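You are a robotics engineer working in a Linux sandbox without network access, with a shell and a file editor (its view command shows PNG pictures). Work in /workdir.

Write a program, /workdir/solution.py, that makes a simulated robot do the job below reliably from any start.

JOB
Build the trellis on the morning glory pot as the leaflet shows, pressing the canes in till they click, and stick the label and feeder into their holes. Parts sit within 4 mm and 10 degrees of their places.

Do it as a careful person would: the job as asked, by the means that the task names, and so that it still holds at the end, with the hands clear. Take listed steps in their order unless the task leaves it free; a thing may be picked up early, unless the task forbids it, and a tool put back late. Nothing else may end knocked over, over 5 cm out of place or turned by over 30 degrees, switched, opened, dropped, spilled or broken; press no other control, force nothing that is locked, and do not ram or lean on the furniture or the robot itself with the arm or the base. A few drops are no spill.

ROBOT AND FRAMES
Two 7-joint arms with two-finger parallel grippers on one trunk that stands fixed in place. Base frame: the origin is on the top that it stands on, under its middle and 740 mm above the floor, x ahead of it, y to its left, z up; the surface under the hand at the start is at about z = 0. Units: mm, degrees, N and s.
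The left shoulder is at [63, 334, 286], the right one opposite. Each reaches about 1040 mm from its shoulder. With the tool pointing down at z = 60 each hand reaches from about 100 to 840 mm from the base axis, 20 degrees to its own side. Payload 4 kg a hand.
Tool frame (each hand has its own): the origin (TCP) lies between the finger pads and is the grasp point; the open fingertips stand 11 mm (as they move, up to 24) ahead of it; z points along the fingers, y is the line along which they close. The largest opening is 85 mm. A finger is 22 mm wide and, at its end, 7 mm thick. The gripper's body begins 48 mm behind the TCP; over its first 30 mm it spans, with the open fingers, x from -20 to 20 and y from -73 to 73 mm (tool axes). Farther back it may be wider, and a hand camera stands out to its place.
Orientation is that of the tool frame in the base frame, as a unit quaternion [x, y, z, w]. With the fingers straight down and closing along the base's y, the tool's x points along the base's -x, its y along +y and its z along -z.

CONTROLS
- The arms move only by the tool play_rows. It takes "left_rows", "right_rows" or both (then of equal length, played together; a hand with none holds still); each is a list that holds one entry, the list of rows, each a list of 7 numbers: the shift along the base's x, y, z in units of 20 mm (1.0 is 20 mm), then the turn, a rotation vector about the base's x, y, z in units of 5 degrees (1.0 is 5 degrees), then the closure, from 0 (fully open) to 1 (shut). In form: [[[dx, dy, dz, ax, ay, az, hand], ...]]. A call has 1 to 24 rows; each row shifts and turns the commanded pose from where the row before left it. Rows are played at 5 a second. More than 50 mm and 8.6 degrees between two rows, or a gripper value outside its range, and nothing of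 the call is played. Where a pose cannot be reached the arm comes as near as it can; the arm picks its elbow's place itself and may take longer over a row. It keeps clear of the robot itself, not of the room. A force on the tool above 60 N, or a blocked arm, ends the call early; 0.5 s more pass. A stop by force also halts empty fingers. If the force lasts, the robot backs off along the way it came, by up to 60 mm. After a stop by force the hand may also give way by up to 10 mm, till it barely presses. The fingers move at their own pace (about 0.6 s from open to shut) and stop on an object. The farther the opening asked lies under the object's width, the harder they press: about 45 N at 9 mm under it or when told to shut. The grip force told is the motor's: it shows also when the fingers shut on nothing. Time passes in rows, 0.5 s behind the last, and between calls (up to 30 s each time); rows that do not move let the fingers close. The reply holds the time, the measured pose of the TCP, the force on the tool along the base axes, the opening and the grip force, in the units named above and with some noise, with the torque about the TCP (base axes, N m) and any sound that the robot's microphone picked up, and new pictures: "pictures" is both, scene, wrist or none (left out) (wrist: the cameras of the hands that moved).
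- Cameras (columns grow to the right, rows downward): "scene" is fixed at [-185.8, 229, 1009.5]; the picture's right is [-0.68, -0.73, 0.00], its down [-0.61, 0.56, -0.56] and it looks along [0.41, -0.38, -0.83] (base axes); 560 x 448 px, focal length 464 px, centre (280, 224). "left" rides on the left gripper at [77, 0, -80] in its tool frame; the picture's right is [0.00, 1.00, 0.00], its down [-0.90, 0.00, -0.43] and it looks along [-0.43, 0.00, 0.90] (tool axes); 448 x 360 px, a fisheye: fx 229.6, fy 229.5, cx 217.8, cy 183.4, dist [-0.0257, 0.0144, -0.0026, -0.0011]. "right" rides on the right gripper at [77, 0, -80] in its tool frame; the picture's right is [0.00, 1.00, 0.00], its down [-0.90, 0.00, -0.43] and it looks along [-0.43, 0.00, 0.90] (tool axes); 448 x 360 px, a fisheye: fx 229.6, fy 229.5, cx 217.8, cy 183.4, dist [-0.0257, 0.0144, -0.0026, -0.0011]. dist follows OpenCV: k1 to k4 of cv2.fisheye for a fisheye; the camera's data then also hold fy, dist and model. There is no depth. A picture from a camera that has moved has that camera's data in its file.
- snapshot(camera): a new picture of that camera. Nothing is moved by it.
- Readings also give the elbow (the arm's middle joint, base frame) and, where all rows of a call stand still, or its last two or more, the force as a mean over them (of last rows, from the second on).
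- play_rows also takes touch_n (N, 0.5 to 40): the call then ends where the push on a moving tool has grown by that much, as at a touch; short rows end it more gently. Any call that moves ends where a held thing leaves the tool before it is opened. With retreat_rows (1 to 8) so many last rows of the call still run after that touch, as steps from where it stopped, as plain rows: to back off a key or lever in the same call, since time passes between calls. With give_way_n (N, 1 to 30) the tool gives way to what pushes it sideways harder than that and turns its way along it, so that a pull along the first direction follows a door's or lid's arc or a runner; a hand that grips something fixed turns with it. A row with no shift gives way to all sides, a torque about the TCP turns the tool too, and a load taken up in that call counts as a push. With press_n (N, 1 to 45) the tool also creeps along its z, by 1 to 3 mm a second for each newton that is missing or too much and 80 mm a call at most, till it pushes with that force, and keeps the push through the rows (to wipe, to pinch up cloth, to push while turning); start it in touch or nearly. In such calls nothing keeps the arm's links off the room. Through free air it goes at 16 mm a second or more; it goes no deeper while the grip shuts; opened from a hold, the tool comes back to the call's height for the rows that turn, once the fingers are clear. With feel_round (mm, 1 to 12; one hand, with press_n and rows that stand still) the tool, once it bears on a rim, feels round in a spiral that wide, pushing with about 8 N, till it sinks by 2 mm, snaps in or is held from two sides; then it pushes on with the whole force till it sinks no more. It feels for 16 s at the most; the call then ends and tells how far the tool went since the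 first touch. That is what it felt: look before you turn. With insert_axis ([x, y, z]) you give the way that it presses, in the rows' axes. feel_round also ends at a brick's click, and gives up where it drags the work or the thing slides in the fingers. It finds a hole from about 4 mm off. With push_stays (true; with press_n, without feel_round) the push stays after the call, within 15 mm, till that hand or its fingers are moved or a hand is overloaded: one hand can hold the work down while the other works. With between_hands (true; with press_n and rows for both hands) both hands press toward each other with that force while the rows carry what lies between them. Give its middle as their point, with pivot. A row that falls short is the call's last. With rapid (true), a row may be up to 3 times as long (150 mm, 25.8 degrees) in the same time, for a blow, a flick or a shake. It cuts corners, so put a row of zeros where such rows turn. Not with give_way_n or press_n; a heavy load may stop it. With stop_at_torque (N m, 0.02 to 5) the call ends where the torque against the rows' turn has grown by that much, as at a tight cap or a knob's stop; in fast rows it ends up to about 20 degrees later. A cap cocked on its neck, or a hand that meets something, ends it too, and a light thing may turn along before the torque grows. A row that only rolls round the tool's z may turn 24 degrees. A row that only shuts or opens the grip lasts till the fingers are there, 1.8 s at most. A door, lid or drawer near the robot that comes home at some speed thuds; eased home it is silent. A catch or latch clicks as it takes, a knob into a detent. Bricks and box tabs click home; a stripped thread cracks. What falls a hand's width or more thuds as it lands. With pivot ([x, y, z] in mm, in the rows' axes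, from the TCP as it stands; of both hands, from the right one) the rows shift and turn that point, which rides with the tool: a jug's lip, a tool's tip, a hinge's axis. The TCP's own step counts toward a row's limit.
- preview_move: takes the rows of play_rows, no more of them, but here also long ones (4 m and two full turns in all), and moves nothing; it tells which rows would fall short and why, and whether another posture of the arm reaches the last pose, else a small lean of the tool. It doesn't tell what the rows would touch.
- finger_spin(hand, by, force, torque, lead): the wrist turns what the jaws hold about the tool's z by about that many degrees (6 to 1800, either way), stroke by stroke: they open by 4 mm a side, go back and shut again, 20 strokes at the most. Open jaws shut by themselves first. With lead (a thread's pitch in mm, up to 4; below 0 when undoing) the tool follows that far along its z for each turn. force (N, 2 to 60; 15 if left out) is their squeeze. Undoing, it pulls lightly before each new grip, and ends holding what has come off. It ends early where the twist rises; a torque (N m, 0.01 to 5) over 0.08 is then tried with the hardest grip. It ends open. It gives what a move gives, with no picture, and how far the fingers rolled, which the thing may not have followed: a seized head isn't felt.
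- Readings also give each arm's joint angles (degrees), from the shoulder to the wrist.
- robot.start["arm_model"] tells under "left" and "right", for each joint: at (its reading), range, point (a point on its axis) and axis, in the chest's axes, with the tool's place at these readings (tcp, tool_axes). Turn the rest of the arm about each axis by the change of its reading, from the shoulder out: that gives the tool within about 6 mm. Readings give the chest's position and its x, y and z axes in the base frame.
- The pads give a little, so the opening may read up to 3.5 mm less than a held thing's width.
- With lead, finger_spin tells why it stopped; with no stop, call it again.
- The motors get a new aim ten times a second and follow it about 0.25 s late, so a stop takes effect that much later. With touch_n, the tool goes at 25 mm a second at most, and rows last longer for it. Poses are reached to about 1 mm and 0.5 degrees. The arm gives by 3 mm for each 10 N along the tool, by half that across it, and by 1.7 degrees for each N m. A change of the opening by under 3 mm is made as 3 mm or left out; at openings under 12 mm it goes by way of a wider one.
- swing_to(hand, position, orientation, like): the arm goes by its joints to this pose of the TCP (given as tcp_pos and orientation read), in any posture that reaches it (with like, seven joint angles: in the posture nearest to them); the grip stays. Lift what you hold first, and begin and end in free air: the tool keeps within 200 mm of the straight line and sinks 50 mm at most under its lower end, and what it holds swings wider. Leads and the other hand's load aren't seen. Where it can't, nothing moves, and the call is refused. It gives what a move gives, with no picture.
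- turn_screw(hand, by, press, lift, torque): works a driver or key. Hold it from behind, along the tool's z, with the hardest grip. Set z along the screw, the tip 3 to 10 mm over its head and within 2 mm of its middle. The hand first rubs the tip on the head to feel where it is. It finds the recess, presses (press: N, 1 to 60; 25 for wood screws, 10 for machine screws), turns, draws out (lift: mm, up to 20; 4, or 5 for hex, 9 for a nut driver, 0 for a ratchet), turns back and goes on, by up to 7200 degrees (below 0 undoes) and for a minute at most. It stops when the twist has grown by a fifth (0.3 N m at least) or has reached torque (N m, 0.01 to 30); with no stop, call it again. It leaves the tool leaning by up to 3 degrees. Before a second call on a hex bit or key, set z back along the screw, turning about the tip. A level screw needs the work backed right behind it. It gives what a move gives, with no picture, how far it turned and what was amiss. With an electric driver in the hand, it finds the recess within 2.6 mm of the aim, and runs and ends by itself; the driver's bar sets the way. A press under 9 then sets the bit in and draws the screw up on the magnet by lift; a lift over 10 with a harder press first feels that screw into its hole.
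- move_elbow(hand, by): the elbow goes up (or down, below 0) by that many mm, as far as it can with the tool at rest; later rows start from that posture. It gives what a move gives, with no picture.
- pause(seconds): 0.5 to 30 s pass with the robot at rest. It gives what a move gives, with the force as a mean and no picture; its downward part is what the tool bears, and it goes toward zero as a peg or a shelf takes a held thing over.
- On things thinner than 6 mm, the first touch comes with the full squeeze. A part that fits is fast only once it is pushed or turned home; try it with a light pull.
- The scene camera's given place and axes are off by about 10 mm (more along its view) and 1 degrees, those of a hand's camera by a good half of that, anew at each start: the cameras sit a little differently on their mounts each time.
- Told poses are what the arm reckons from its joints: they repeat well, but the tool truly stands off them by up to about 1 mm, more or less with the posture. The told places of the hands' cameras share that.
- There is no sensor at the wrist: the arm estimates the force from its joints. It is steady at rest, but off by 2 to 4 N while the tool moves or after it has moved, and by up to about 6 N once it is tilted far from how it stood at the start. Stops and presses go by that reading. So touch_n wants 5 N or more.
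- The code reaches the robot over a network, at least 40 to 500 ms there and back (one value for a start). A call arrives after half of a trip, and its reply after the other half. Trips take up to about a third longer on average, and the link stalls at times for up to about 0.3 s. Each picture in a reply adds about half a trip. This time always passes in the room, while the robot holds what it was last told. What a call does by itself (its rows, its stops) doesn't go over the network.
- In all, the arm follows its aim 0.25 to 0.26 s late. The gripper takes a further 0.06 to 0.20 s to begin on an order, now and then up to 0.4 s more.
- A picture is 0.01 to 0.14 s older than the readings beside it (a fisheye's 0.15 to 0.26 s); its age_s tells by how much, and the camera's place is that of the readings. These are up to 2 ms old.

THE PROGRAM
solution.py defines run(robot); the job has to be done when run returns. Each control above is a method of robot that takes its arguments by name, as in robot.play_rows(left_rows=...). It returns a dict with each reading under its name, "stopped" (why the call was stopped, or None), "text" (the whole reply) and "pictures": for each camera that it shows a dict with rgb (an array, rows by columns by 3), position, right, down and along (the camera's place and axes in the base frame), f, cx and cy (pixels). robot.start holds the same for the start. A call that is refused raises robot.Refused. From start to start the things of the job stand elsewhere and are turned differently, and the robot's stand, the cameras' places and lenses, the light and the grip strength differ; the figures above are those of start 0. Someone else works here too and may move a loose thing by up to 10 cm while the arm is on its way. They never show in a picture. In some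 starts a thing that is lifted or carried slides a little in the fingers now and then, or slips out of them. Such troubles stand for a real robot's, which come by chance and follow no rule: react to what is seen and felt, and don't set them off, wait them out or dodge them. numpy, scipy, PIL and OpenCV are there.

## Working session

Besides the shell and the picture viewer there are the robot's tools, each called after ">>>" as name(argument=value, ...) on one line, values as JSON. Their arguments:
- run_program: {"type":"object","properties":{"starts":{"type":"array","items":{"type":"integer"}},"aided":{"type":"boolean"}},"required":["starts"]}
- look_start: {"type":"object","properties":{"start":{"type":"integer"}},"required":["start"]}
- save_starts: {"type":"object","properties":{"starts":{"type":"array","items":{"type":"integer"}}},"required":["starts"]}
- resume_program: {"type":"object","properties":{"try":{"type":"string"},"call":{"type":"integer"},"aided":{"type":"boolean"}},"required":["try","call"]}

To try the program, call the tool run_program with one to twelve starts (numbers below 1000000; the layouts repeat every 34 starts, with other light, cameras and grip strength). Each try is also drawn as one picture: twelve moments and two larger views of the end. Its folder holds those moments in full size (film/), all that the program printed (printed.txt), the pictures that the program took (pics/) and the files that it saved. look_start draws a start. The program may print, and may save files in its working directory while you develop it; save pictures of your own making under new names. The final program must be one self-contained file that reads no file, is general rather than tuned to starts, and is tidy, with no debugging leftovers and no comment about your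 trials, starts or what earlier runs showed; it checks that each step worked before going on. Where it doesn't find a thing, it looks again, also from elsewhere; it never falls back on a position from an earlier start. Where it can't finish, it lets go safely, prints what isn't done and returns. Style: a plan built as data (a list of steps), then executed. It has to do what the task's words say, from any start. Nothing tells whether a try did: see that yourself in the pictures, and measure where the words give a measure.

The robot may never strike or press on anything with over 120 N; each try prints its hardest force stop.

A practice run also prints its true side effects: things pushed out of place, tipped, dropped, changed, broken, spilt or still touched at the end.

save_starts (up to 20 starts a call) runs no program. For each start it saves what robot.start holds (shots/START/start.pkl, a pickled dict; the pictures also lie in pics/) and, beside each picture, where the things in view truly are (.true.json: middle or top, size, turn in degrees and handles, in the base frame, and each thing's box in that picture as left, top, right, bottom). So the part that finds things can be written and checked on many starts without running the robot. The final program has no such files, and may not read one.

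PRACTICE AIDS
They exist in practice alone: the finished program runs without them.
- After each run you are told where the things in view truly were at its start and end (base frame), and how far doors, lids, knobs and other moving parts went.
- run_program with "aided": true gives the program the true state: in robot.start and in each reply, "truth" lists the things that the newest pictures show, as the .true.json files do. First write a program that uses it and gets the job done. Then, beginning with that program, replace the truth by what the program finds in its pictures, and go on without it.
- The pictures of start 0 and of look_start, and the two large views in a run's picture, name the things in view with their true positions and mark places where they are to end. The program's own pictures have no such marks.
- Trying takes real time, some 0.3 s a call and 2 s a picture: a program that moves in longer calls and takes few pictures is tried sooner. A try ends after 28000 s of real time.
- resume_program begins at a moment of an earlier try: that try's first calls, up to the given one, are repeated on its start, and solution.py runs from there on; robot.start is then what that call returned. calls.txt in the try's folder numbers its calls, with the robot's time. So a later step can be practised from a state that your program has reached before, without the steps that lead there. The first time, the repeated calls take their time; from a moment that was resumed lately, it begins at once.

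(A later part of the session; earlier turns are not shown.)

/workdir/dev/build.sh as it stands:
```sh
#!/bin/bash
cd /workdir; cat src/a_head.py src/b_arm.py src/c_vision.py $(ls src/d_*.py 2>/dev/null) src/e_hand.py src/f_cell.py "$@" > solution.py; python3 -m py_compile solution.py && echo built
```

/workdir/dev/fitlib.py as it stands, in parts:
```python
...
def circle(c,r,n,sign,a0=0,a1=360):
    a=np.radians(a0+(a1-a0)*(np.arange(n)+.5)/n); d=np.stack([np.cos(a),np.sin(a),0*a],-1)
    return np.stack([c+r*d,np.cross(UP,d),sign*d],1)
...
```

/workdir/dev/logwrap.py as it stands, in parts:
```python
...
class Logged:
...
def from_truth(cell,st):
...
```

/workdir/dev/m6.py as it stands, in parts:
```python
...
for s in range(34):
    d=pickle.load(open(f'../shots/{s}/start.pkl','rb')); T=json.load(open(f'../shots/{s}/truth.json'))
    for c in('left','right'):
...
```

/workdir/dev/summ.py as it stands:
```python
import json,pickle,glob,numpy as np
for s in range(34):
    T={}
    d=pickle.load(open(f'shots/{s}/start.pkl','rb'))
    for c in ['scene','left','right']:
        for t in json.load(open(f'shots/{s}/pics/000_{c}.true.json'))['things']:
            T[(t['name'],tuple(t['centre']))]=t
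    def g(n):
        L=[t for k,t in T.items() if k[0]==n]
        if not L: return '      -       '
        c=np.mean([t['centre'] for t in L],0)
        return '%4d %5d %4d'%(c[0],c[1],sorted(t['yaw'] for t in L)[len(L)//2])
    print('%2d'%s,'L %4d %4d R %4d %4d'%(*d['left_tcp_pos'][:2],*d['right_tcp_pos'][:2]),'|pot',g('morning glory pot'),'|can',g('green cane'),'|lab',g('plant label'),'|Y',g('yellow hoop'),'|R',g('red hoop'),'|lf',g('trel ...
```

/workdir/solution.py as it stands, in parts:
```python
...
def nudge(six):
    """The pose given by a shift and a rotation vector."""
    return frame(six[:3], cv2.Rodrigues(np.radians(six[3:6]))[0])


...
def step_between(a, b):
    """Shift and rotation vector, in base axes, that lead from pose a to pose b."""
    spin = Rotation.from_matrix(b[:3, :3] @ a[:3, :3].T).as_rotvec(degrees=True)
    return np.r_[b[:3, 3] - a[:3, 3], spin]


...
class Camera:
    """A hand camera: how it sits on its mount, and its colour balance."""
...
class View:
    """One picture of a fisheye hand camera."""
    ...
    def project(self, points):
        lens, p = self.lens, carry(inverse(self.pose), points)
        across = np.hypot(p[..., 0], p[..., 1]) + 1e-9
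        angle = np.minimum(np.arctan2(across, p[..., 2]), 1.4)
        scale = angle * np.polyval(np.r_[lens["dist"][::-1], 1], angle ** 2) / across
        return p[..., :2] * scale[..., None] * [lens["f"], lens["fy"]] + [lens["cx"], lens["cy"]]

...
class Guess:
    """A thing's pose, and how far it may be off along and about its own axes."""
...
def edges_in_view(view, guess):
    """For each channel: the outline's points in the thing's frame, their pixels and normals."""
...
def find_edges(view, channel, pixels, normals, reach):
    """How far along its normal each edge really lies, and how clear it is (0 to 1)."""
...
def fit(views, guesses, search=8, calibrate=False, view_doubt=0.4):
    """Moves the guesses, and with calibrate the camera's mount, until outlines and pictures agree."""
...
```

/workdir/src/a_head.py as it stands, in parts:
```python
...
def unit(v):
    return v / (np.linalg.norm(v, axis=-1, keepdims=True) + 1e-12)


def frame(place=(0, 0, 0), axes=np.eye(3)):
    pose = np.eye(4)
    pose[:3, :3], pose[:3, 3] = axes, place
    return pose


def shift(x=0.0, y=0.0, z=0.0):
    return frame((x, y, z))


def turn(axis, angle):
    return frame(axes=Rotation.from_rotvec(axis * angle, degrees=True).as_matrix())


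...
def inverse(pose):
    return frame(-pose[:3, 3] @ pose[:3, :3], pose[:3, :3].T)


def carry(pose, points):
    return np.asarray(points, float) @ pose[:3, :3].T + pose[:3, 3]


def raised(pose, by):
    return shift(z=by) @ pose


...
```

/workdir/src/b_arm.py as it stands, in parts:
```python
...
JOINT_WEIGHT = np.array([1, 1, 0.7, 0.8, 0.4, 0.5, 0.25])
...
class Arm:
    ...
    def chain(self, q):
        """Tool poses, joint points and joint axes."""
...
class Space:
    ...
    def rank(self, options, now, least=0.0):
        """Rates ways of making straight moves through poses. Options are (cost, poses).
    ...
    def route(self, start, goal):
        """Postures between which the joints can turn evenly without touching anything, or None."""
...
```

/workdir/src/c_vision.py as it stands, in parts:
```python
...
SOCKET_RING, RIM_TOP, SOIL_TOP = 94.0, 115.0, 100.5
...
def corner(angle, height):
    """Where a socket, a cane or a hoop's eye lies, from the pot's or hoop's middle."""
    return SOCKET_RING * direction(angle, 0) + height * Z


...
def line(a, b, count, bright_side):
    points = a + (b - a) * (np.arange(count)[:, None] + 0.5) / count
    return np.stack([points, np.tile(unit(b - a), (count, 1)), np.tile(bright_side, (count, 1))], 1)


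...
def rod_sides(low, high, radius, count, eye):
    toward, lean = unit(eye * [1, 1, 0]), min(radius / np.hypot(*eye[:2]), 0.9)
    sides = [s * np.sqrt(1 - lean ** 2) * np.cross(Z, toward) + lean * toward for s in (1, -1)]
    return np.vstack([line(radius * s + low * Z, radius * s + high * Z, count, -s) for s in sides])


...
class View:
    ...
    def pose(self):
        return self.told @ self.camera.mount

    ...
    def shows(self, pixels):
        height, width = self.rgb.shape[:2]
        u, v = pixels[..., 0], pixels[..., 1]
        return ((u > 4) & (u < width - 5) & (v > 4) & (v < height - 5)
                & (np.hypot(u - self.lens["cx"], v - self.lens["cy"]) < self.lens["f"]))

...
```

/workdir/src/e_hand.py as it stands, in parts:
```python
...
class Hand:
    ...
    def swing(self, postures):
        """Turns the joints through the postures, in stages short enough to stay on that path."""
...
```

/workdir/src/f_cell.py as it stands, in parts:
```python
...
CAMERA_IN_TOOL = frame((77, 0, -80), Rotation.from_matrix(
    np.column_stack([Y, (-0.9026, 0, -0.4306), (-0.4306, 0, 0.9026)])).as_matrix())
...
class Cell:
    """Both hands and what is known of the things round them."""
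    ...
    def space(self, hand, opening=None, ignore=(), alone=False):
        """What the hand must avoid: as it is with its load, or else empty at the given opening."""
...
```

```bash
cd /workdir; ls runs/006_start5/*.png; cat dev/geo.py; python3 dev/summ.py | head -40; nproc; free -g
```

```text
runs/006_start5/film.png
import numpy as np, cv2, pickle, json
def proj(pic,P):
    C=np.array([pic['right'],pic['down'],pic['along']]); q=(P-pic['position'])@C.T
    if pic.get('model')=='fisheye':
        r=np.hypot(q[...,0],q[...,1])+1e-9; t=np.arctan2(r,q[...,2]); k=pic['dist']; t2=t*t
        td=t*(1+t2*(k[0]+t2*(k[1]+t2*(k[2]+t2*k[3])))); td=np.where(t>1.35,10,td)
        return np.stack([pic['cx']+pic['f']*td*q[...,0]/r,pic['cy']+pic['fy']*td*q[...,1]/r],-1)
    z=np.maximum(q[...,2],1)
    return np.stack([pic['cx']+pic['f']*q[...,0]/z,pic['cy']+pic['f']*q[...,1]/z],-1)
def ortho(pic,x0,x1,y0,y1,z,res):
    X,Y=np.meshgrid(np.arange(x1,x0,-res),np.arange(y1,y0,-res),indexing='ij')
    uv=proj(pic,np.stack([X,Y,np.full_like(X,z,dtype=float)],-1)).astype('f4')
    return cv2.remap(pic['rgb'],uv[...,0],uv[...,1],cv2.INTER_CUBIC)
def grid(im,x0,x1,y0,y1,res,st):
    im=im.copy()
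    for x in range(int(np.ceil(x0/st))*st,int(x1),st):
        r=int(round((x1-x)/res)); cv2.line(im,(0,r),(8,r),(0,255,255)); cv2.putText(im,str(x),(10,r+4),0,0.4,(0,255,255))
        for y in range(int(np.ceil(y0/st))*st,int(y1),st):
            c=int(round((y1-y)/res)); cv2.drawMarker(im,(c,r),(0,255,255),cv2.MARKER_CROSS,5)
    for y in range(int(np.ceil(y0/st))*st,int(y1),st):
        c=int(round((y1-y)/res)); cv2.putText(im,str(y),(c-12,12),0,0.4,(0,255,255))
    return im
def save(n,im): cv2.imwrite(n,np.ascontiguousarray(im[...,::-1]))
 0 L  460   -2 R  448 -473 |pot  305  -210  -90 |can  257    86  -25 |lab  507  -265  -71 |Y  232  -464  179 |R  478  -571   86 |lf  520    57  -87 
 1 L  447  394 R  375  -25 |pot  355    90  -90 |can  323   377    0 |lab  571    65  -71 |Y  252  -212   18 |R  527  -224 -148 |lf  561   475  -81 
 2 L  457  -45 R  333 -472 |pot  405  -210  -90 |can  214    73   -7 |lab  525  -349  -70 |Y  312  -466  -81 |R  550  -610   -9 |lf  547   151  -97 
 3 L  453  -75 R  374 -502 |pot  405  -610  -90 |can  273  -336    8 |lab  547  -748 -116 |Y  177  -683  108 |R  562 -1009  139 |lf  598  -263  -77 
 4 L  537  -81 R  377 -543 |pot  405  -610  -90 |can  248  -297    3 |lab  658  -611 -124 |Y  170  -741  122 |R  498  -949  -70 |lf  572  -278  -75 
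 5 L  413  352 R  376  -20 |pot  405    90  -90 |can  297   331    7 |lab  529   -92 -107 |Y  314  -155    2 |R  603  -333  -93 |lf  568   474  -83 
 6 L  541  -48 R  411 -427 |pot  405  -210  -90 |can  217    69  -12 |lab  571  -291  -74 |Y  349  -501  -89 |R  586  -584  -81 |lf  573   109  -93 
 7 L  459  -23 R  463 -475 |pot  405  -210  -90 |can  240    57  -28 |lab  622  -222 -104 |Y  343  -454  -71 |R  559  -565  -45 |lf  560   172  -96 
 8 L  467  476 R  375  -27 |pot  405    90  -90 |can  300   423   23 |lab  566   -62  -93 |Y  279  -160  -67 |R  569  -300  165 |lf  553   435  -90 
 9 L  455  -65 R  416 -536 |pot  405  -410  -90 |can  215  -167    8 |lab  483  -557  -77 |Y  146  -654  -46 |R  584  -800   26 |lf  600   -79  -85 
10 L  498  470 R  459    5 |pot  405    90  -90 |can  307   395   14 |lab  440  -116  -71 |Y  178   -75 -176 |R  507  -337  -87 |lf  543   462  -85 
11 L  455  590 R  375   18 |pot  405   140  -90 |can  304   387   -4 |lab  624   103 -128 |Y  225  -110  -78 |R  547  -172  111 |lf  559   521 -100 
12 L  456  429 R  374   23 |pot  405   140  -90 |can  298   398   -1 |lab  581    50 -107 |Y  301  -103  -79 |R  581  -192  -21 |lf  638   501  -91 
13 L  370  -66 R  382 -449 |pot  355  -260  -90 |can  203    58  -13 |lab  436  -397  -84 |Y  186  -587  -45 |R  458  -621  -84 |lf  572    93  -94 
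14 L  409  358 R  375  -28 |pot  405    90  -90 |can  306   354  -10 |lab  579    -8 -117 |Y  262  -157 -175 |R  558  -264   79 |lf  562   476  -84 
15 L  435  450 R  376    1 |pot  405    90  -90 |can  238   368   -6 |lab  603    56  -93 |Y  352  -209   90 |R  611  -295 -103 |lf  581   490  -86 
16 L  426  460 R  371   58 |pot  405   140  -90 |can  266   400   -3 |lab  560   145  -89 |Y  242  -122   95 |R  542  -221 -152 |lf  540   468  -89 
17 L  458  -38 R  417 -459 |pot  405  -210  -90 |can  218    72  -12 |lab  611  -301  -76 |Y  223  -510   86 |R  551  -532  -72 |lf  563   118  -82 
18 L  458  416 R  375   23 |pot  405    90  -90 |can  364   434  -20 |lab  591    44  -89 |Y  337  -178    0 |R  604  -223  -52 |lf  616   479  -92 
19 L  487  394 R  373  -43 |pot  405    90  -90 |can  320   372   24 |lab  528    39  -88 |Y  295  -162 -110 |R  546  -259   94 |lf  604   428  -92 
20 L  474  468 R  376    6 |pot  405    90  -90 |can  287   338   18 |lab  564    16  -64 |Y  345  -135  170 |R  605  -288  -26 |lf  612   482  -99 
21 L  390  490 R  375  -21 |pot  405    90  -90 |can  294   395    8 |lab  604    44  -59 |Y  271  -146  162 |R  552  -231 -166 |lf  548   462  -86 
22 L  542  -31 R  455 -515 |pot  355  -260  -90 |can  224    54  -22 |lab  518  -280  -94 |Y  220  -481  -86 |R  473  -552  -66 |lf  523   142  -77 
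23 L  322  328 R  457  -43 |pot  405    90  -90 |can  296   328    5 |lab  598   -17  -62 |Y  257  -139  100 |R  543  -290  141 |lf  598   459 -100 
24 L  375  535 R  376    2 |pot  355   140  -90 |can  263   384    5 |lab  499    31 -101 |Y  230  -122 -101 |R  464  -206   -1 |lf  524   535 -102 
25 L  423  480 R  376   12 |pot  355    90  -90 |can  292   379   11 |lab  530    19 -120 |Y  193  -163  -89 |R  489  -223  174 |lf  528   493  -89 
26 L  456  430 R  375   20 |pot  405    90  -90 |can  342   435    3 |lab  613    10  -98 |Y  286  -158  -68 |R  562  -309 -113 |lf  623   434  -88 
27 L  428  505 R  376   -8 |pot  405    90  -90 |can  269   338   13 |lab  547    20  -55 |Y  178   -90  102 |R  591  -290  -14 |lf  546   458  -92 
28 L  359  286 R  373  -44 |pot  405    90  -90 |can  317   351  -30 |lab  631    59 -109 |Y  327  -120  -86 |R  593  -306  160 |lf  613   442  -91 
29 L  459   -9 R  345 -303 |pot  405  -210  -90 |can  229    90  -22 |lab  565  -238 -108 |Y  296  -417  -84 |R  591  -559 -121 |lf  542   180  -93 
30 L  396  372 R  376  -12 |pot  405   140  -90 |can  373   404   -1 |lab  545     8  -85 |Y  268   -90 -160 |R  568  -209  180 |lf  595   477  -91 
31 L  397  371 R  374  -42 |pot  405    90  -90 |can  411   413    5 |lab  574   -17 -121 |Y  206  -129   10 |R  552  -224   -3 |lf  630   286  -92 
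32 L  459  452 R  376    8 |pot  405    90  -90 |can  320   425  -23 |lab  576    -6  -53 |Y  327  -181  -87 |R  596  -214  -97 |lf  609   320  -89 
33 L  459   10 R  407 -535 |pot  405  -210  -90 |can  223    68  -31 |lab  559  -293  -69 |Y  327  -501 -177 |R  605  -561   13 |lf  612   135  -92 
2
               total        used        free      shared  buff/cache   available
Mem:               3           0           3           0           0           3
Swap:              0           0           0
```

View /workdir/runs/006_start5/film.png

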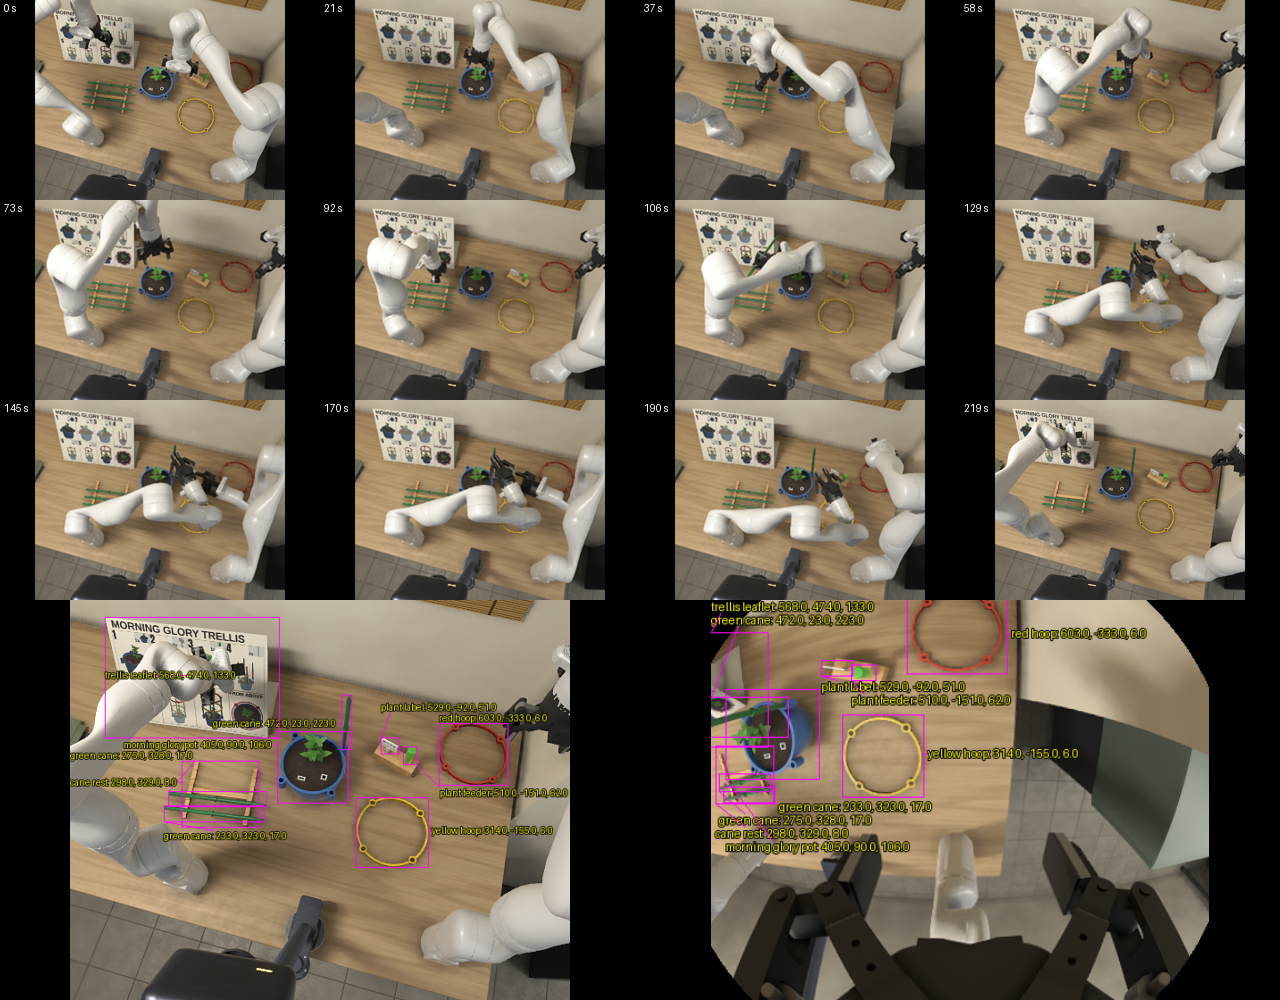

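```bash
cd /workdir; python3 -c "
import cv2,numpy as np
n=['049_left','057_left','075_right','082_right','085_left','088_right','110_right','134_right']
ims=[cv2.imread(f'runs/006_start5/pics/{a}.png') for a in n]
im=np.vstack([np.hstack(ims[:4]),np.hstack(ims[4:])]); cv2.imwrite('v/a.png',im)"
```

```text
(no output)
```

View /workdir/v/a.png

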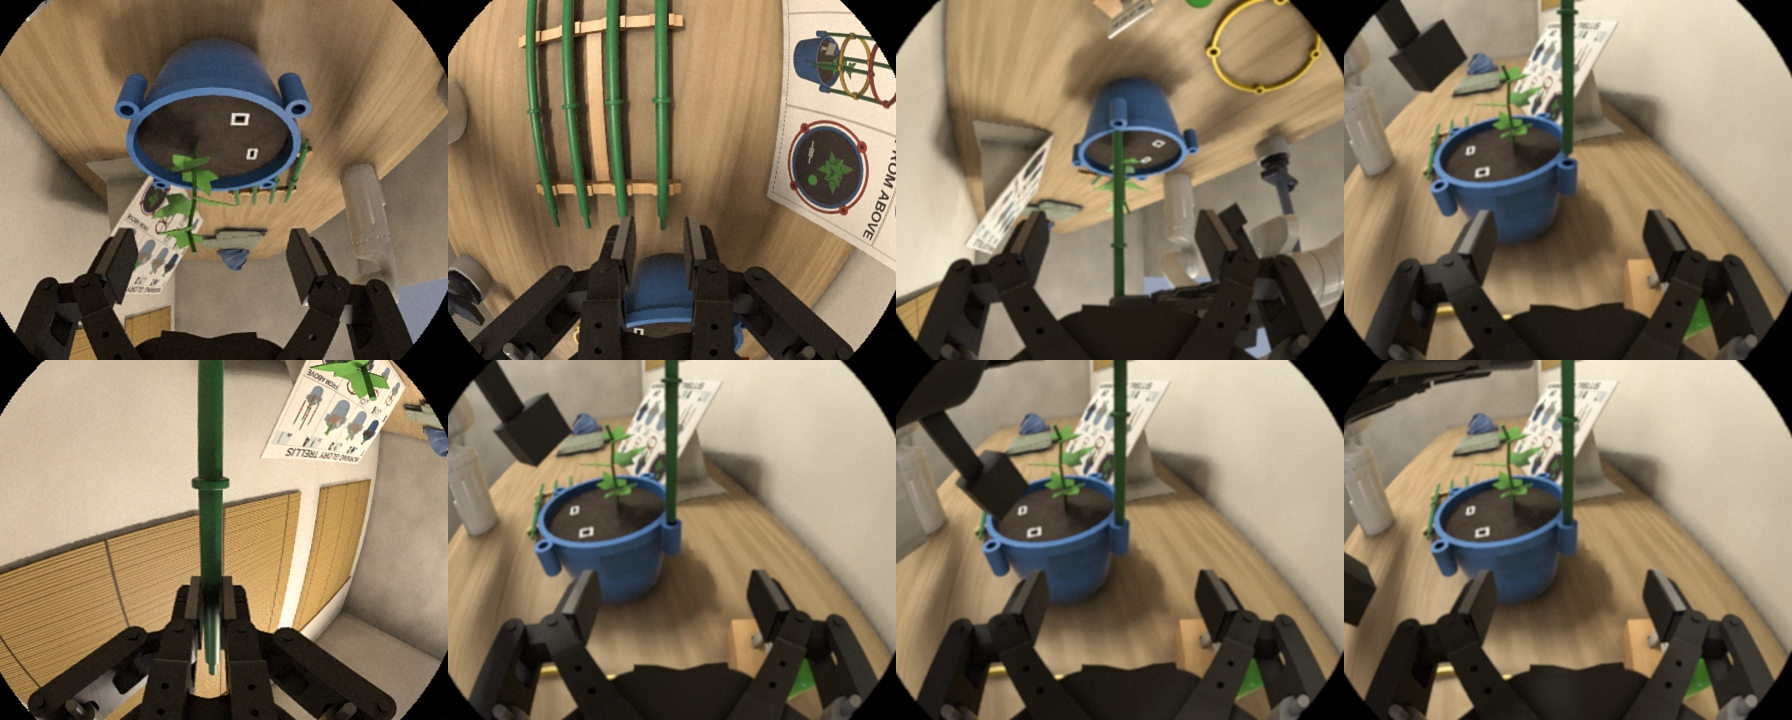

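```bash
cd /workdir; cat > dev/e4.py <<'EOF'
def run(robot):
    st=pickle.load(open('/workdir/shots/5/start.pkl','rb'))
    print(sorted(robot.start.keys()))
    for k in ('arm_model','chest position','chest axes'):
        if k not in robot.start: robot.start[k]=st[k]
    import json
    robot=Logged(robot); cell=Cell(robot); from_truth(cell,json.load(open('/workdir/shots/5/truth.json'))); L,R=cell.hands; th=cell.things
    h=L; name='cane 3'; h.closure=1.0
    h.load=name; h.grasp=shift(z=198)@turn(Y,-90)@turn(Z,180)@shift(z=-17)
    print((h.pose@inverse(h.grasp))[:3])
    if (h.pose@inverse(h.grasp))[1,2]>0: h.grasp=shift(z=198)@turn(Y,-90)@turn(Z,0)@shift(z=-17)
    print((h.pose@inverse(h.grasp))[:3])
    th['cane 4']=th['pot']@frame(corner(315,85))
    seat=th['pot']@frame(corner(45,RIM_TOP))
    opts=[(0,[raised(p,50),p,raised(p,-35),raised(p,-35)@shift(z=-70)]) for p in (seat@turn(Z,a)@h.grasp for a in range(0,360,10))]
    rk=cell.space(h,28).rank(opts,h.joints); path=cell.space(h).route(h.joints,rk[0][2])
    print('now',h.joints); start=h.joints
    for goal in path:
        count=int((np.abs(goal-start)*JOINT_WEIGHT).max()//30)+1
        for q in np.linspace(start,goal,count+1)[1:]:
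            q0=h.joints
            print('stage',q,h.arm.chain(np.linspace(q0,q,6))[0][:,:3,3].round(0).tolist())
            for f in (1,0.5,0.25):
                try:
                    h.swing([q0+(q-q0)*f]); print('ok',f)
                    if f<1: h.swing([q])
                    break
                except Trouble as e: print('fail',f,e)
        start=goal
EOF
dev/build.sh dev/logwrap.py dev/e4.py
```

```text
built
```

>>> resume_program(try="006_start5", call=129, aided=true)

```text
start 5: the program ran to its end; ended at 231 s after 9 calls; force stops 0; side effects: mg cane3 is still touched; picture: runs/007_start5/film.png
truly, at the start (base frame, mm): yellow hoop middle [314.0, -155.0, 6.0], turned 2.0 degrees; red hoop middle [603.0, -333.0, 6.0], turned -93.0 degrees; plant label middle [529.0, -92.0, 51.0], turned -107.0 degrees; plant feeder middle [510.0, -151.0, 62.0], turned -107.0 degrees; green cane middle [233.0, 323.0, 17.0], turned -173.0 degrees; green cane middle [275.0, 328.0, 17.0], turned 7.0 degrees; green cane middle [319.0, 334.0, 17.0], turned 7.0 degrees; green cane middle [362.0, 340.0, 17.0], turned 7.0 degrees; morning glory pot middle [405.0, 90.0, 106.0], turned -90.0 degrees; trellis leaflet middle [568.0, 474.0, 133.0], turned -83.0 degrees; label block middle [520.0, -120.0, 18.0], turned -107.0 degrees; cane rest middle [298.0, 329.0, 8.0], turned -83.0 degrees
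truly, at the end (base frame, mm): yellow hoop middle [314.0, -155.0, 6.0], turned 2.0 degrees; red hoop middle [603.0, -333.0, 6.0], turned -93.0 degrees; plant label middle [529.0, -92.0, 51.0], turned -107.0 degrees; plant feeder middle [510.0, -151.0, 62.0], turned -107.0 degrees; green cane middle [233.0, 323.0, 17.0], turned -173.0 degrees; green cane middle [275.0, 328.0, 17.0], turned 7.0 degrees; green cane middle [472.0, 157.0, 303.0], turned -65.0 degrees; green cane middle [472.0, 23.0, 223.0], turned 53.0 degrees; morning glory pot middle [405.0, 90.0, 106.0], turned -90.0 degrees; trellis leaflet middle [568.0, 474.0, 133.0], turned -83.0 degrees; cane rest middle [298.0, 329.0, 8.0], turned -83.0 degrees
['arm_model', 'chest axes', 'chest position', 'left_contact_force', 'left_elbow', 'left_finger_force', 'left_grip_width', 'left_joint angles', 'left_mean force', 'left_orientation', 'left_tcp_pos', 'left_wrist_torque', 'pictures', 'right_contact_force', 'right_elbow', 'right_finger_force', 'right_grip_width', 'right_joint angles', 'right_mean force', 'right_orientation', 'right_tcp_pos', 'right_wrist_torque', 'stopped', 'text', 'time', 'truth']
[[  0.     0.99  -0.13 352.39]
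 [  0.     0.13   0.99  80.  ]
 [  1.    -0.     0.   146.76]]
[[  0.    -0.99   0.13 302.11]
 [  0.    -0.13  -0.99 472.79]
 [  1.     0.    -0.   146.84]]
now [-34.9  14.5 -53.9 127.6  16.4  45.1  52.8]
stage [-39.91  -1.21 -44.61 120.69  24.88  31.87  42.06] [[327.0, 276.0, 164.0], [362.0, 290.0, 180.0], [395.0, 307.0, 201.0], [425.0, 324.0, 227.0], [453.0, 342.0, 257.0], [476.0, 360.0, 291.0]]
   #1 t219.0 swing l  p[476.0, 360.1, 291.7] F[0.3, -0.2, -0.1] w10.3/45.6 dq 0.4 
ok 1
stage [-33.71  -0.62 -46.21 116.68  51.12  -4.23   8.83] [[476.0, 359.0, 291.0], [515.0, 340.0, 319.0], [549.0, 311.0, 350.0], [574.0, 275.0, 382.0], [589.0, 233.0, 414.0], [595.0, 187.0, 443.0]]
   REFUSED swing_to it found no way there; nothing moved
fail 1 swing_to was refused: it found no way there; nothing moved
   #2 t221.1 swing l  p[562.6, 294.1, 366.2] F[0.8, 2.4, 1.4] w10.3/46.0 dq 1.8 
ok 0.5
   #3 t222.9 swing l  p[595.5, 186.1, 443.3] F[1.3, 4.6, 1.2] w10.3/46.1 dq 5.5 
stage [-27.5   -0.03 -47.82 112.66  77.36 -40.33 -24.41] [[596.0, 187.0, 444.0], [592.0, 139.0, 473.0], [577.0, 91.0, 498.0], [552.0, 43.0, 516.0], [517.0, -0.0, 529.0], [474.0, -37.0, 535.0]]
   REFUSED swing_to it found no way there; nothing moved
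fail 1 swing_to was refused: it found no way there; nothing moved
   #4 t224.8 swing l  p[565.7, 65.8, 507.7] F[3.0, 4.1, 1.2] w10.3/45.8 dq 1.7 
ok 0.5
   #5 t226.6 swing l  p[474.6, -37.0, 534.9] F[0.8, 4.3, 2.6] w10.3/45.8 dq 1.6 
stage [-34.23  18.21 -36.69 114.69  91.73 -61.3  -28.2 ] [[474.0, -38.0, 535.0], [487.0, -16.0, 517.0], [497.0, 6.0, 499.0], [504.0, 28.0, 480.0], [508.0, 50.0, 461.0], [508.0, 72.0, 443.0]]
   #6 t228.6 swing l  p[507.9, 72.2, 442.8] F[0.7, 1.5, 2.1] w10.3/46.2 dq 0.7 
ok 1
stage [-40.97  36.45 -25.56 116.73 106.09 -82.28 -31.99] [[508.0, 73.0, 442.0], [505.0, 94.0, 424.0], [500.0, 114.0, 406.0], [491.0, 134.0, 390.0], [481.0, 154.0, 376.0], [469.0, 173.0, 363.0]]
   #7 t230.5 swing l  p[468.6, 173.5, 362.6] F[0.5, 2.1, 3.7] w10.3/45.7 dq 0.3 
ok 1
```

```bash
cd /workdir; cat > dev/ov.py <<'EOF'
import sys,pickle,json,time; sys.path.insert(0,'/workdir')
from solution import *
np.set_printoptions(precision=2,suppress=True,linewidth=220)
def six(p): return step_between(np.eye(4),p)
def save(n,im): cv2.imwrite(n,np.ascontiguousarray(np.clip(im,0,255).astype('u1')[...,::-1]))
def overlay(view,guesses,S=3,crop=None,pts=None):
    im=cv2.resize(np.clip(view.rgb,0,255).astype('u1'),None,fx=S,fy=S,interpolation=cv2.INTER_CUBIC)
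    allp=[]
    for g in guesses:
        for ch,P,px,nn in edges_in_view(view,g):
            off,w=find_edges(view,ch,px,nn,1.5)
            for p,o,ww in zip(px,off,w):
                q=(p+.5)*S-.5; allp.append(q); cv2.circle(im,tuple(int(round(a*16)) for a in q),20,(255,255,0) if ww>.3 and abs(o)<1.1 else (255,0,0),-1,cv2.LINE_AA,4)
    if pts is not None:
        for p in view.project(pts):
            q=(p+.5)*S-.5; allp.append(q); cv2.circle(im,tuple(int(round(a*16)) for a in q),24,(0,255,255),-1,cv2.LINE_AA,4)
    if crop and allp:
        a=np.array(allp); c=(a.min(0)+a.max(0))/2; w,h=crop
        x=int(np.clip(c[0]-w/2,0,im.shape[1]-w)); y=int(np.clip(c[1]-h/2,0,im.shape[0]-h)); im=im[y:y+h,x:x+w]
    return im
def tile(ims,n):
    h=max(i.shape[0] for i in ims); w=max(i.shape[1] for i in ims)
    ims=[np.pad(i,((0,h-i.shape[0]),(0,w-i.shape[1]),(0,0))) for i in ims]
    while len(ims)%n: ims.append(np.zeros_like(ims[0]))
    return np.vstack([np.hstack(ims[k:k+n]) for k in range(0,len(ims),n)])
EOF
cat > /tmp/t.py <<'EOF'
exec(open('/workdir/dev/ov.py').read())
log=pickle.load(open('runs/006_start5/log.pkl','rb')); print([(a[0],a[1]) for a in log])
cam=Camera(); cam.mount=nudge(np.array([-4.56,6.33,-8.94,-0.42,-0.21,0.43]))
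V=[View(a[2],cam) for a in log if a[0] in(58,64)]
exp=frame((472,24.77,123))@turn(Z,40)
p,c=fit(V,[Guess('pot',shift(405,90),(10,10,1,0,0,5)),Guess('cane',exp,(10,10,10,3,3,0))])
print(six(p.pose),six(c.pose),c.support)
save('v/a.png',tile([overlay(v,[p,c],3,(600,900)) for v in V],2))
EOF
python3 /tmp/t.py
```

```text
[(5, 'right'), (10, 'right'), (14, 'right'), (19, 'right'), (25, 'left'), (29, 'left'), (33, 'left'), (38, 'left'), (44, 'left'), (51, 'left'), (58, 'right'), (64, 'right'), (66, 'left'), (69, 'right'), (79, 'right'), (89, 'right'), (99, 'right'), (105, 'right'), (110, 'right'), (123, 'left'), (130, 'left')]
[404.42  89.44   0.59   0.     0.    -0.17] [471.02  24.93 126.94   0.11  -0.31  40.  ] 0.47101449275362317
```

View /workdir/v/a.png

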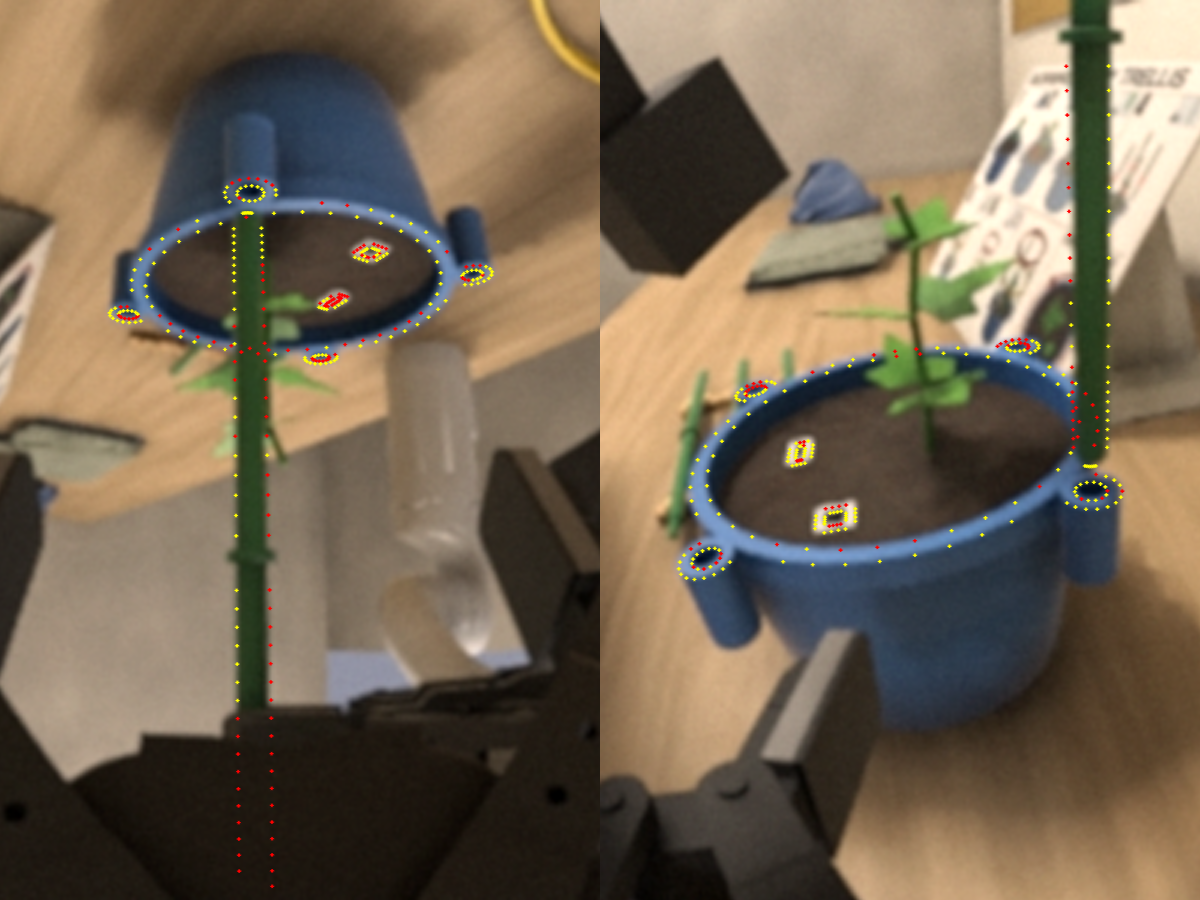

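```bash
cd /workdir; cat > /tmp/t.py <<'EOF'
exec(open('/workdir/dev/ov.py').read())
for a in json.load(open('shots/5/truth.json')): print(a['name'],a.get('size'),a.get('yaw'),[k for k in a if k not in('name','size','yaw','centre','box')])
log=pickle.load(open('runs/006_start5/log.pkl','rb'))
cam=Camera(); cam.mount=nudge(np.array([-4.56,6.33,-8.94,-0.42,-0.21,0.43]))
camL=Camera(); camL.mount=nudge(np.array([2.68,-0.6,-5.78,0.24,0.43,0.14]))
def width(v,pose,lo,hi,r):
    eye=carry(inverse(pose),v.pose[:3,3]); e=rod_sides(lo,hi,r,20,eye)
    px,al,tw=(v.project(carry(pose,e[:,0]+.1*d)) for d in (0,e[:,1],e[:,2]))
    nn=unit(al-px)[:,::-1]*[1,-1]; sc=((tw-px)*nn).sum(1)*10; nn*=np.sign(sc)[:,None]
    off,w=find_edges(v,'green',px,nn,3); off=off/np.abs(sc)
    return round(2*r-np.median(off[:20])-np.median(off[20:]),2), round(np.abs(sc).mean(),2)
for n in(58,64):
    v=View([a[2] for a in log if a[0]==n][0],cam); P=frame((471.02,24.93,126.94)); print(n,width(v,P,5,40,5),width(v,P,60,125,5))
v=View([a[2] for a in log if a[0]==44][0],camL); P=nudge(np.array([344.78,478.46,16.93,74.67,-65.67,74.65])); print(width(v,P,5,40,5),width(v,P,60,125,5),width(v,P,140,210,5),width(v,P,260,273,3))
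# camera body of left hand seen by right
ims=[]
for n,p in((69,(458.9,13.0,313.7)),(99,(459,12.5,280.3))):
    v=View([a[2] for a in log if a[0]==n][0],cam)
    lp=[a[2] for a in log if a[0]==66][0]; T=View(lp,camL).told@inverse(CAMERA_IN_TOOL); T[:3,3]=p
    C=T@CAMERA_IN_TOOL@camL.mount
    pts=[(x,y,z) for x in(-20,20) for y in(-20,20) for z in np.linspace(-40,0,9)]+[(x,y,z) for x in np.linspace(-20,20,9) for y in(-20,20) for z in(-40,0)]+[(x,y,z) for y in np.linspace(-20,20,9) for x in(-20,20) for z in(-40,0)]
    ims.append(overlay(v,[],3,None,carry(T@CAMERA_IN_TOOL,pts))[:600,:700])
save('v/a.png',tile(ims,2))
EOF
python3 /tmp/t.py
```

```text
yellow hoop [193.0, 193.0, 12.0] 2.0 ['tilt', 'foot_top_z']
red hoop [193.0, 193.0, 12.0] -93.0 ['tilt', 'foot_top_z']
plant label [50.0, 3.0, 89.0] -107.0 ['tilt', 'foot_top_z']
plant feeder [23.0, 23.0, 112.0] -107.0 ['tilt', 'foot_top_z']
green cane [17.0, 17.0, 275.0] -173.0 ['tilt', 'foot_top_z']
green cane [17.0, 17.0, 275.0] 7.0 ['tilt', 'foot_top_z']
green cane [17.0, 17.0, 275.0] 7.0 ['tilt', 'foot_top_z']
green cane [17.0, 17.0, 275.0] 7.0 ['tilt', 'foot_top_z']
morning glory pot [166.0, 166.0, 211.0] -90.0 ['tilt', 'foot_top_z']
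trellis leaflet [420.0, 193.0, 265.0] -83.0 ['tilt', 'foot_top_z']
label block [120.0, 44.0, 36.0] -107.0 ['tilt', 'foot_top_z']
cane rest [182.0, 170.0, 16.0] -83.0 ['tilt', 'foot_top_z']
58 (np.float64(10.71), np.float64(0.87)) (np.float64(9.32), np.float64(0.96))
64 (np.float64(9.28), np.float64(1.07)) (np.float64(8.98), np.float64(1.22))
(np.float64(9.87), np.float64(1.11)) (np.float64(10.34), np.float64(1.13)) (np.float64(10.05), np.float64(1.05)) (np.float64(4.92), np.float64(0.89))
```

View /workdir/v/a.png

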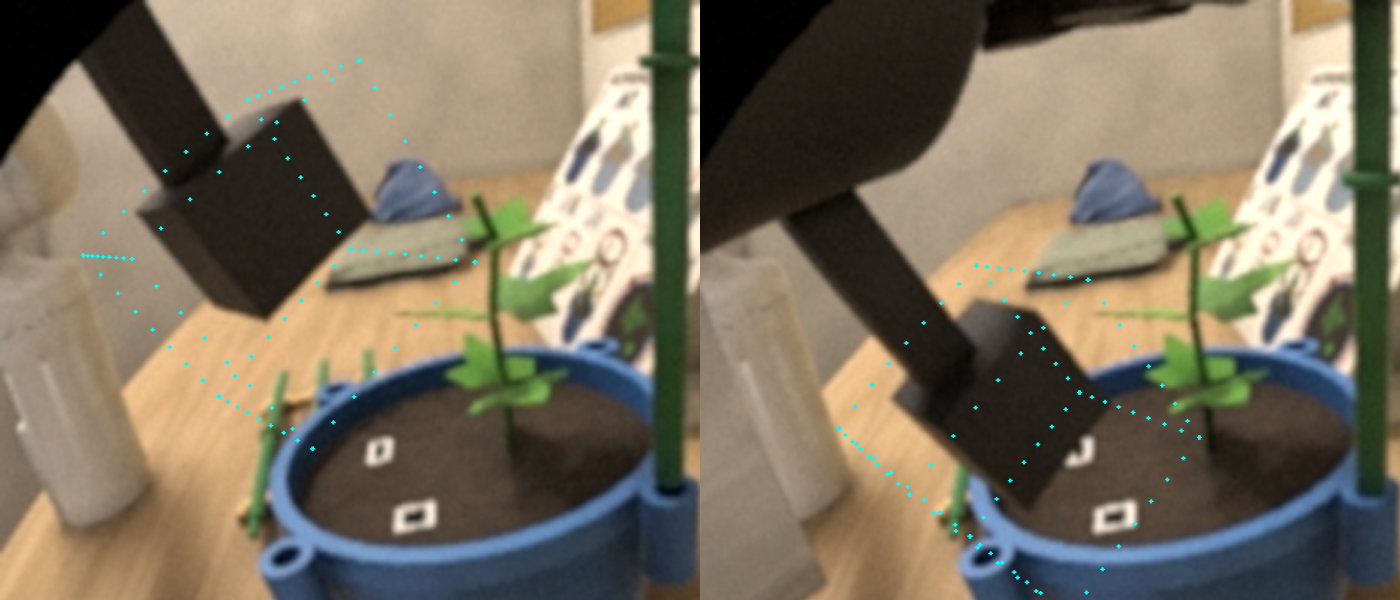

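```bash
cd /workdir; cat > /tmp/t.py <<'EOF'
exec(open('/workdir/dev/ov.py').read())
ims=[]
for s in (0,3,5,9,11,13,21,24,28,31):
    st=pickle.load(open(f'shots/{s}/start.pkl','rb'))
    gx,gy=np.meshgrid(np.arange(900,-150,-5.),np.arange(900,-1300,-5.),indexing='ij'); P=np.stack([gx,gy,0*gx],-1)
    acc=np.zeros(gx.shape+(3,)); best=np.full(gx.shape,1e9)
    for h in('left','right'):
        v=View(st['pictures'][h],Camera()); px=v.project(P); ok=v.shows(px)
        o=cv2.remap(v.rgb,px.astype('f4'),None,cv2.INTER_LINEAR); d=np.linalg.norm(P-v.pose[:3,3],axis=-1)+1000*(o.max(-1)<60)
        m=ok&(d<best); acc[m]=o[m]; best[m]=d[m]
    im=np.clip(acc,0,255).astype('u1').copy()
    pot=[a for a in json.load(open(f'shots/{s}/truth.json')) if 'pot' in a['name']][0]['centre']
    cv2.line(im,(0,int((900-pot[0]-345)/5)),(440,int((900-pot[0]-345)/5)),(0,255,255)); c=int((900-pot[1]+560)/5); cv2.line(im,(c,0),(c,210),(0,255,255))
    cv2.putText(im,str(s),(5,200),0,.6,(255,255,0)); ims.append(im)
save('v/a.png',tile(ims,3))
EOF
python3 /tmp/t.py
```

```text
(no output)
```

View /workdir/v/a.png

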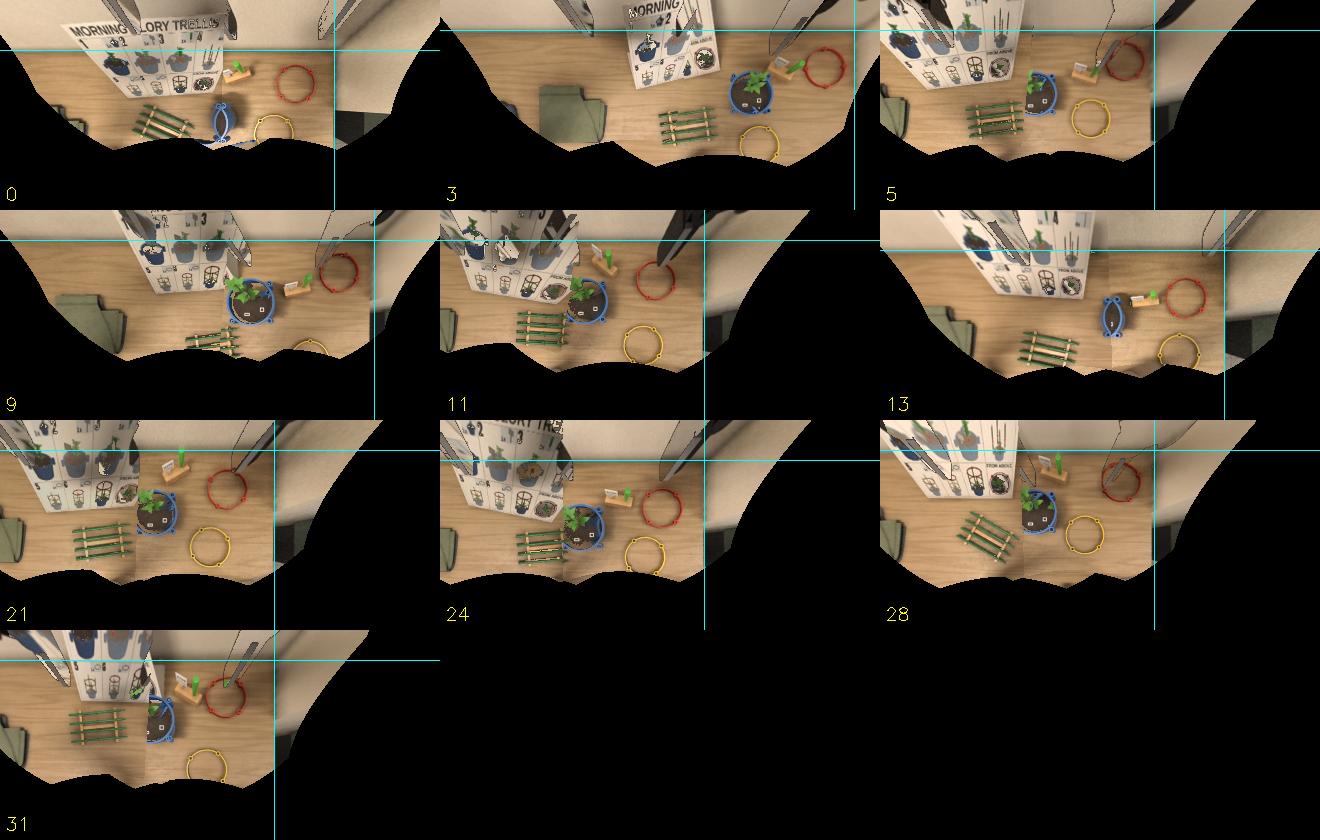

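```bash
cd /workdir; cat > /tmp/t.py <<'EOF'
exec(open('/workdir/dev/ov.py').read())
ims=[]
log=pickle.load(open('runs/006_start5/log.pkl','rb'))
lab=shift(529,-92,6)@turn(Z,-17)
cams={'left':Camera(),'right':Camera()}; cams['right'].mount=nudge(np.array([-4.56,6.33,-8.94,-0.42,-0.21,0.43])); cams['left'].mount=nudge(np.array([2.68,-0.6,-5.78,0.24,0.43,0.14]))
A=[(a[1],a[2]) for a in log]+[(a[1],a[2]) for r in('004_start5','005_start5') for a in pickle.load(open(f'runs/{r}/log.pkl','rb')) if a[1] in cams]
out=[]
for h,p in A:
    v=View(p,cams[h]); e=carry(inverse(lab),v.pose[:3,3])-72*Z
    if v.shows(v.project(carry(lab,72*Z))):
        y,z=np.meshgrid(np.arange(35,-35,-.3),np.arange(100,40,-.3)); o=cv2.remap(v.rgb,v.project(carry(lab,np.stack([0*y,y,z],-1))).astype('f4'),None,cv2.INTER_CUBIC)
        out.append((e[0]/np.linalg.norm(e)**2,o))
out.sort(key=lambda a:a[0]); print([round(a[0]*1000,1) for a in out])
top=tile([o for _,o in out[:2]+out[-3:]],5)
lf=shift(568,474)@turn(Z,7)
pts=np.vstack([line(np.array([-96.,-210,0]),np.array([-96.,210,0]),20,X)[:,0]]+[line(np.array([-96.,s*210,0]),np.array([25.,s*210,265]),15,X)[:,0] for s in(1,-1)])
for n in(14,25,44):
    a=[a for a in log if a[0]==n][0]; ims.append(overlay(View(a[2],cams[a[1]]),[],1,None,carry(lf,pts)))
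st=pickle.load(open('shots/5/start.pkl','rb')); ims[1]=overlay(View(st['pictures']['left'],cams['left']),[],1,None,carry(lf,pts))
save('v/a.png',tile([np.clip(top,0,255).astype('u1'),tile(ims,3)],1))
EOF
python3 /tmp/t.py
```

```text
[np.float64(-4.5), np.float64(-3.0), np.float64(-2.7), np.float64(-2.7), np.float64(-2.7), np.float64(-2.4), np.float64(-2.4), np.float64(-2.4), np.float64(-2.3), np.float64(-2.2), np.float64(-2.1), np.float64(-2.0), np.float64(-1.9), np.float64(-1.9), np.float64(-1.9), np.float64(-1.9), np.float64(-1.9), np.float64(-1.9), np.float64(-1.9), np.float64(-1.7), np.float64(-1.7), np.float64(-1.7), np.float64(-1.7), np.float64(-1.6), np.float64(-1.6), np.float64(-1.5), np.float64(-1.5), np.float64(-1.4), np.float64(-1.4), np.float64(-1.4), np.float64(-1.3), np.float64(-1.3), np.float64(-1.3), np.float64(-1.3), np.float64(-1.2), np.float64(-1.1), np.float64(-1.1), np.float64(-1.1), np.float64(-1.1), np.float64(-1.1), np.float64(-1.1), np.float64(-1.1), np.float64(-1.1), np.float64(-1.1), np.float64(-1.0), np.float64(0.7), np.float64(0.7), np.float64(1.6)]
```

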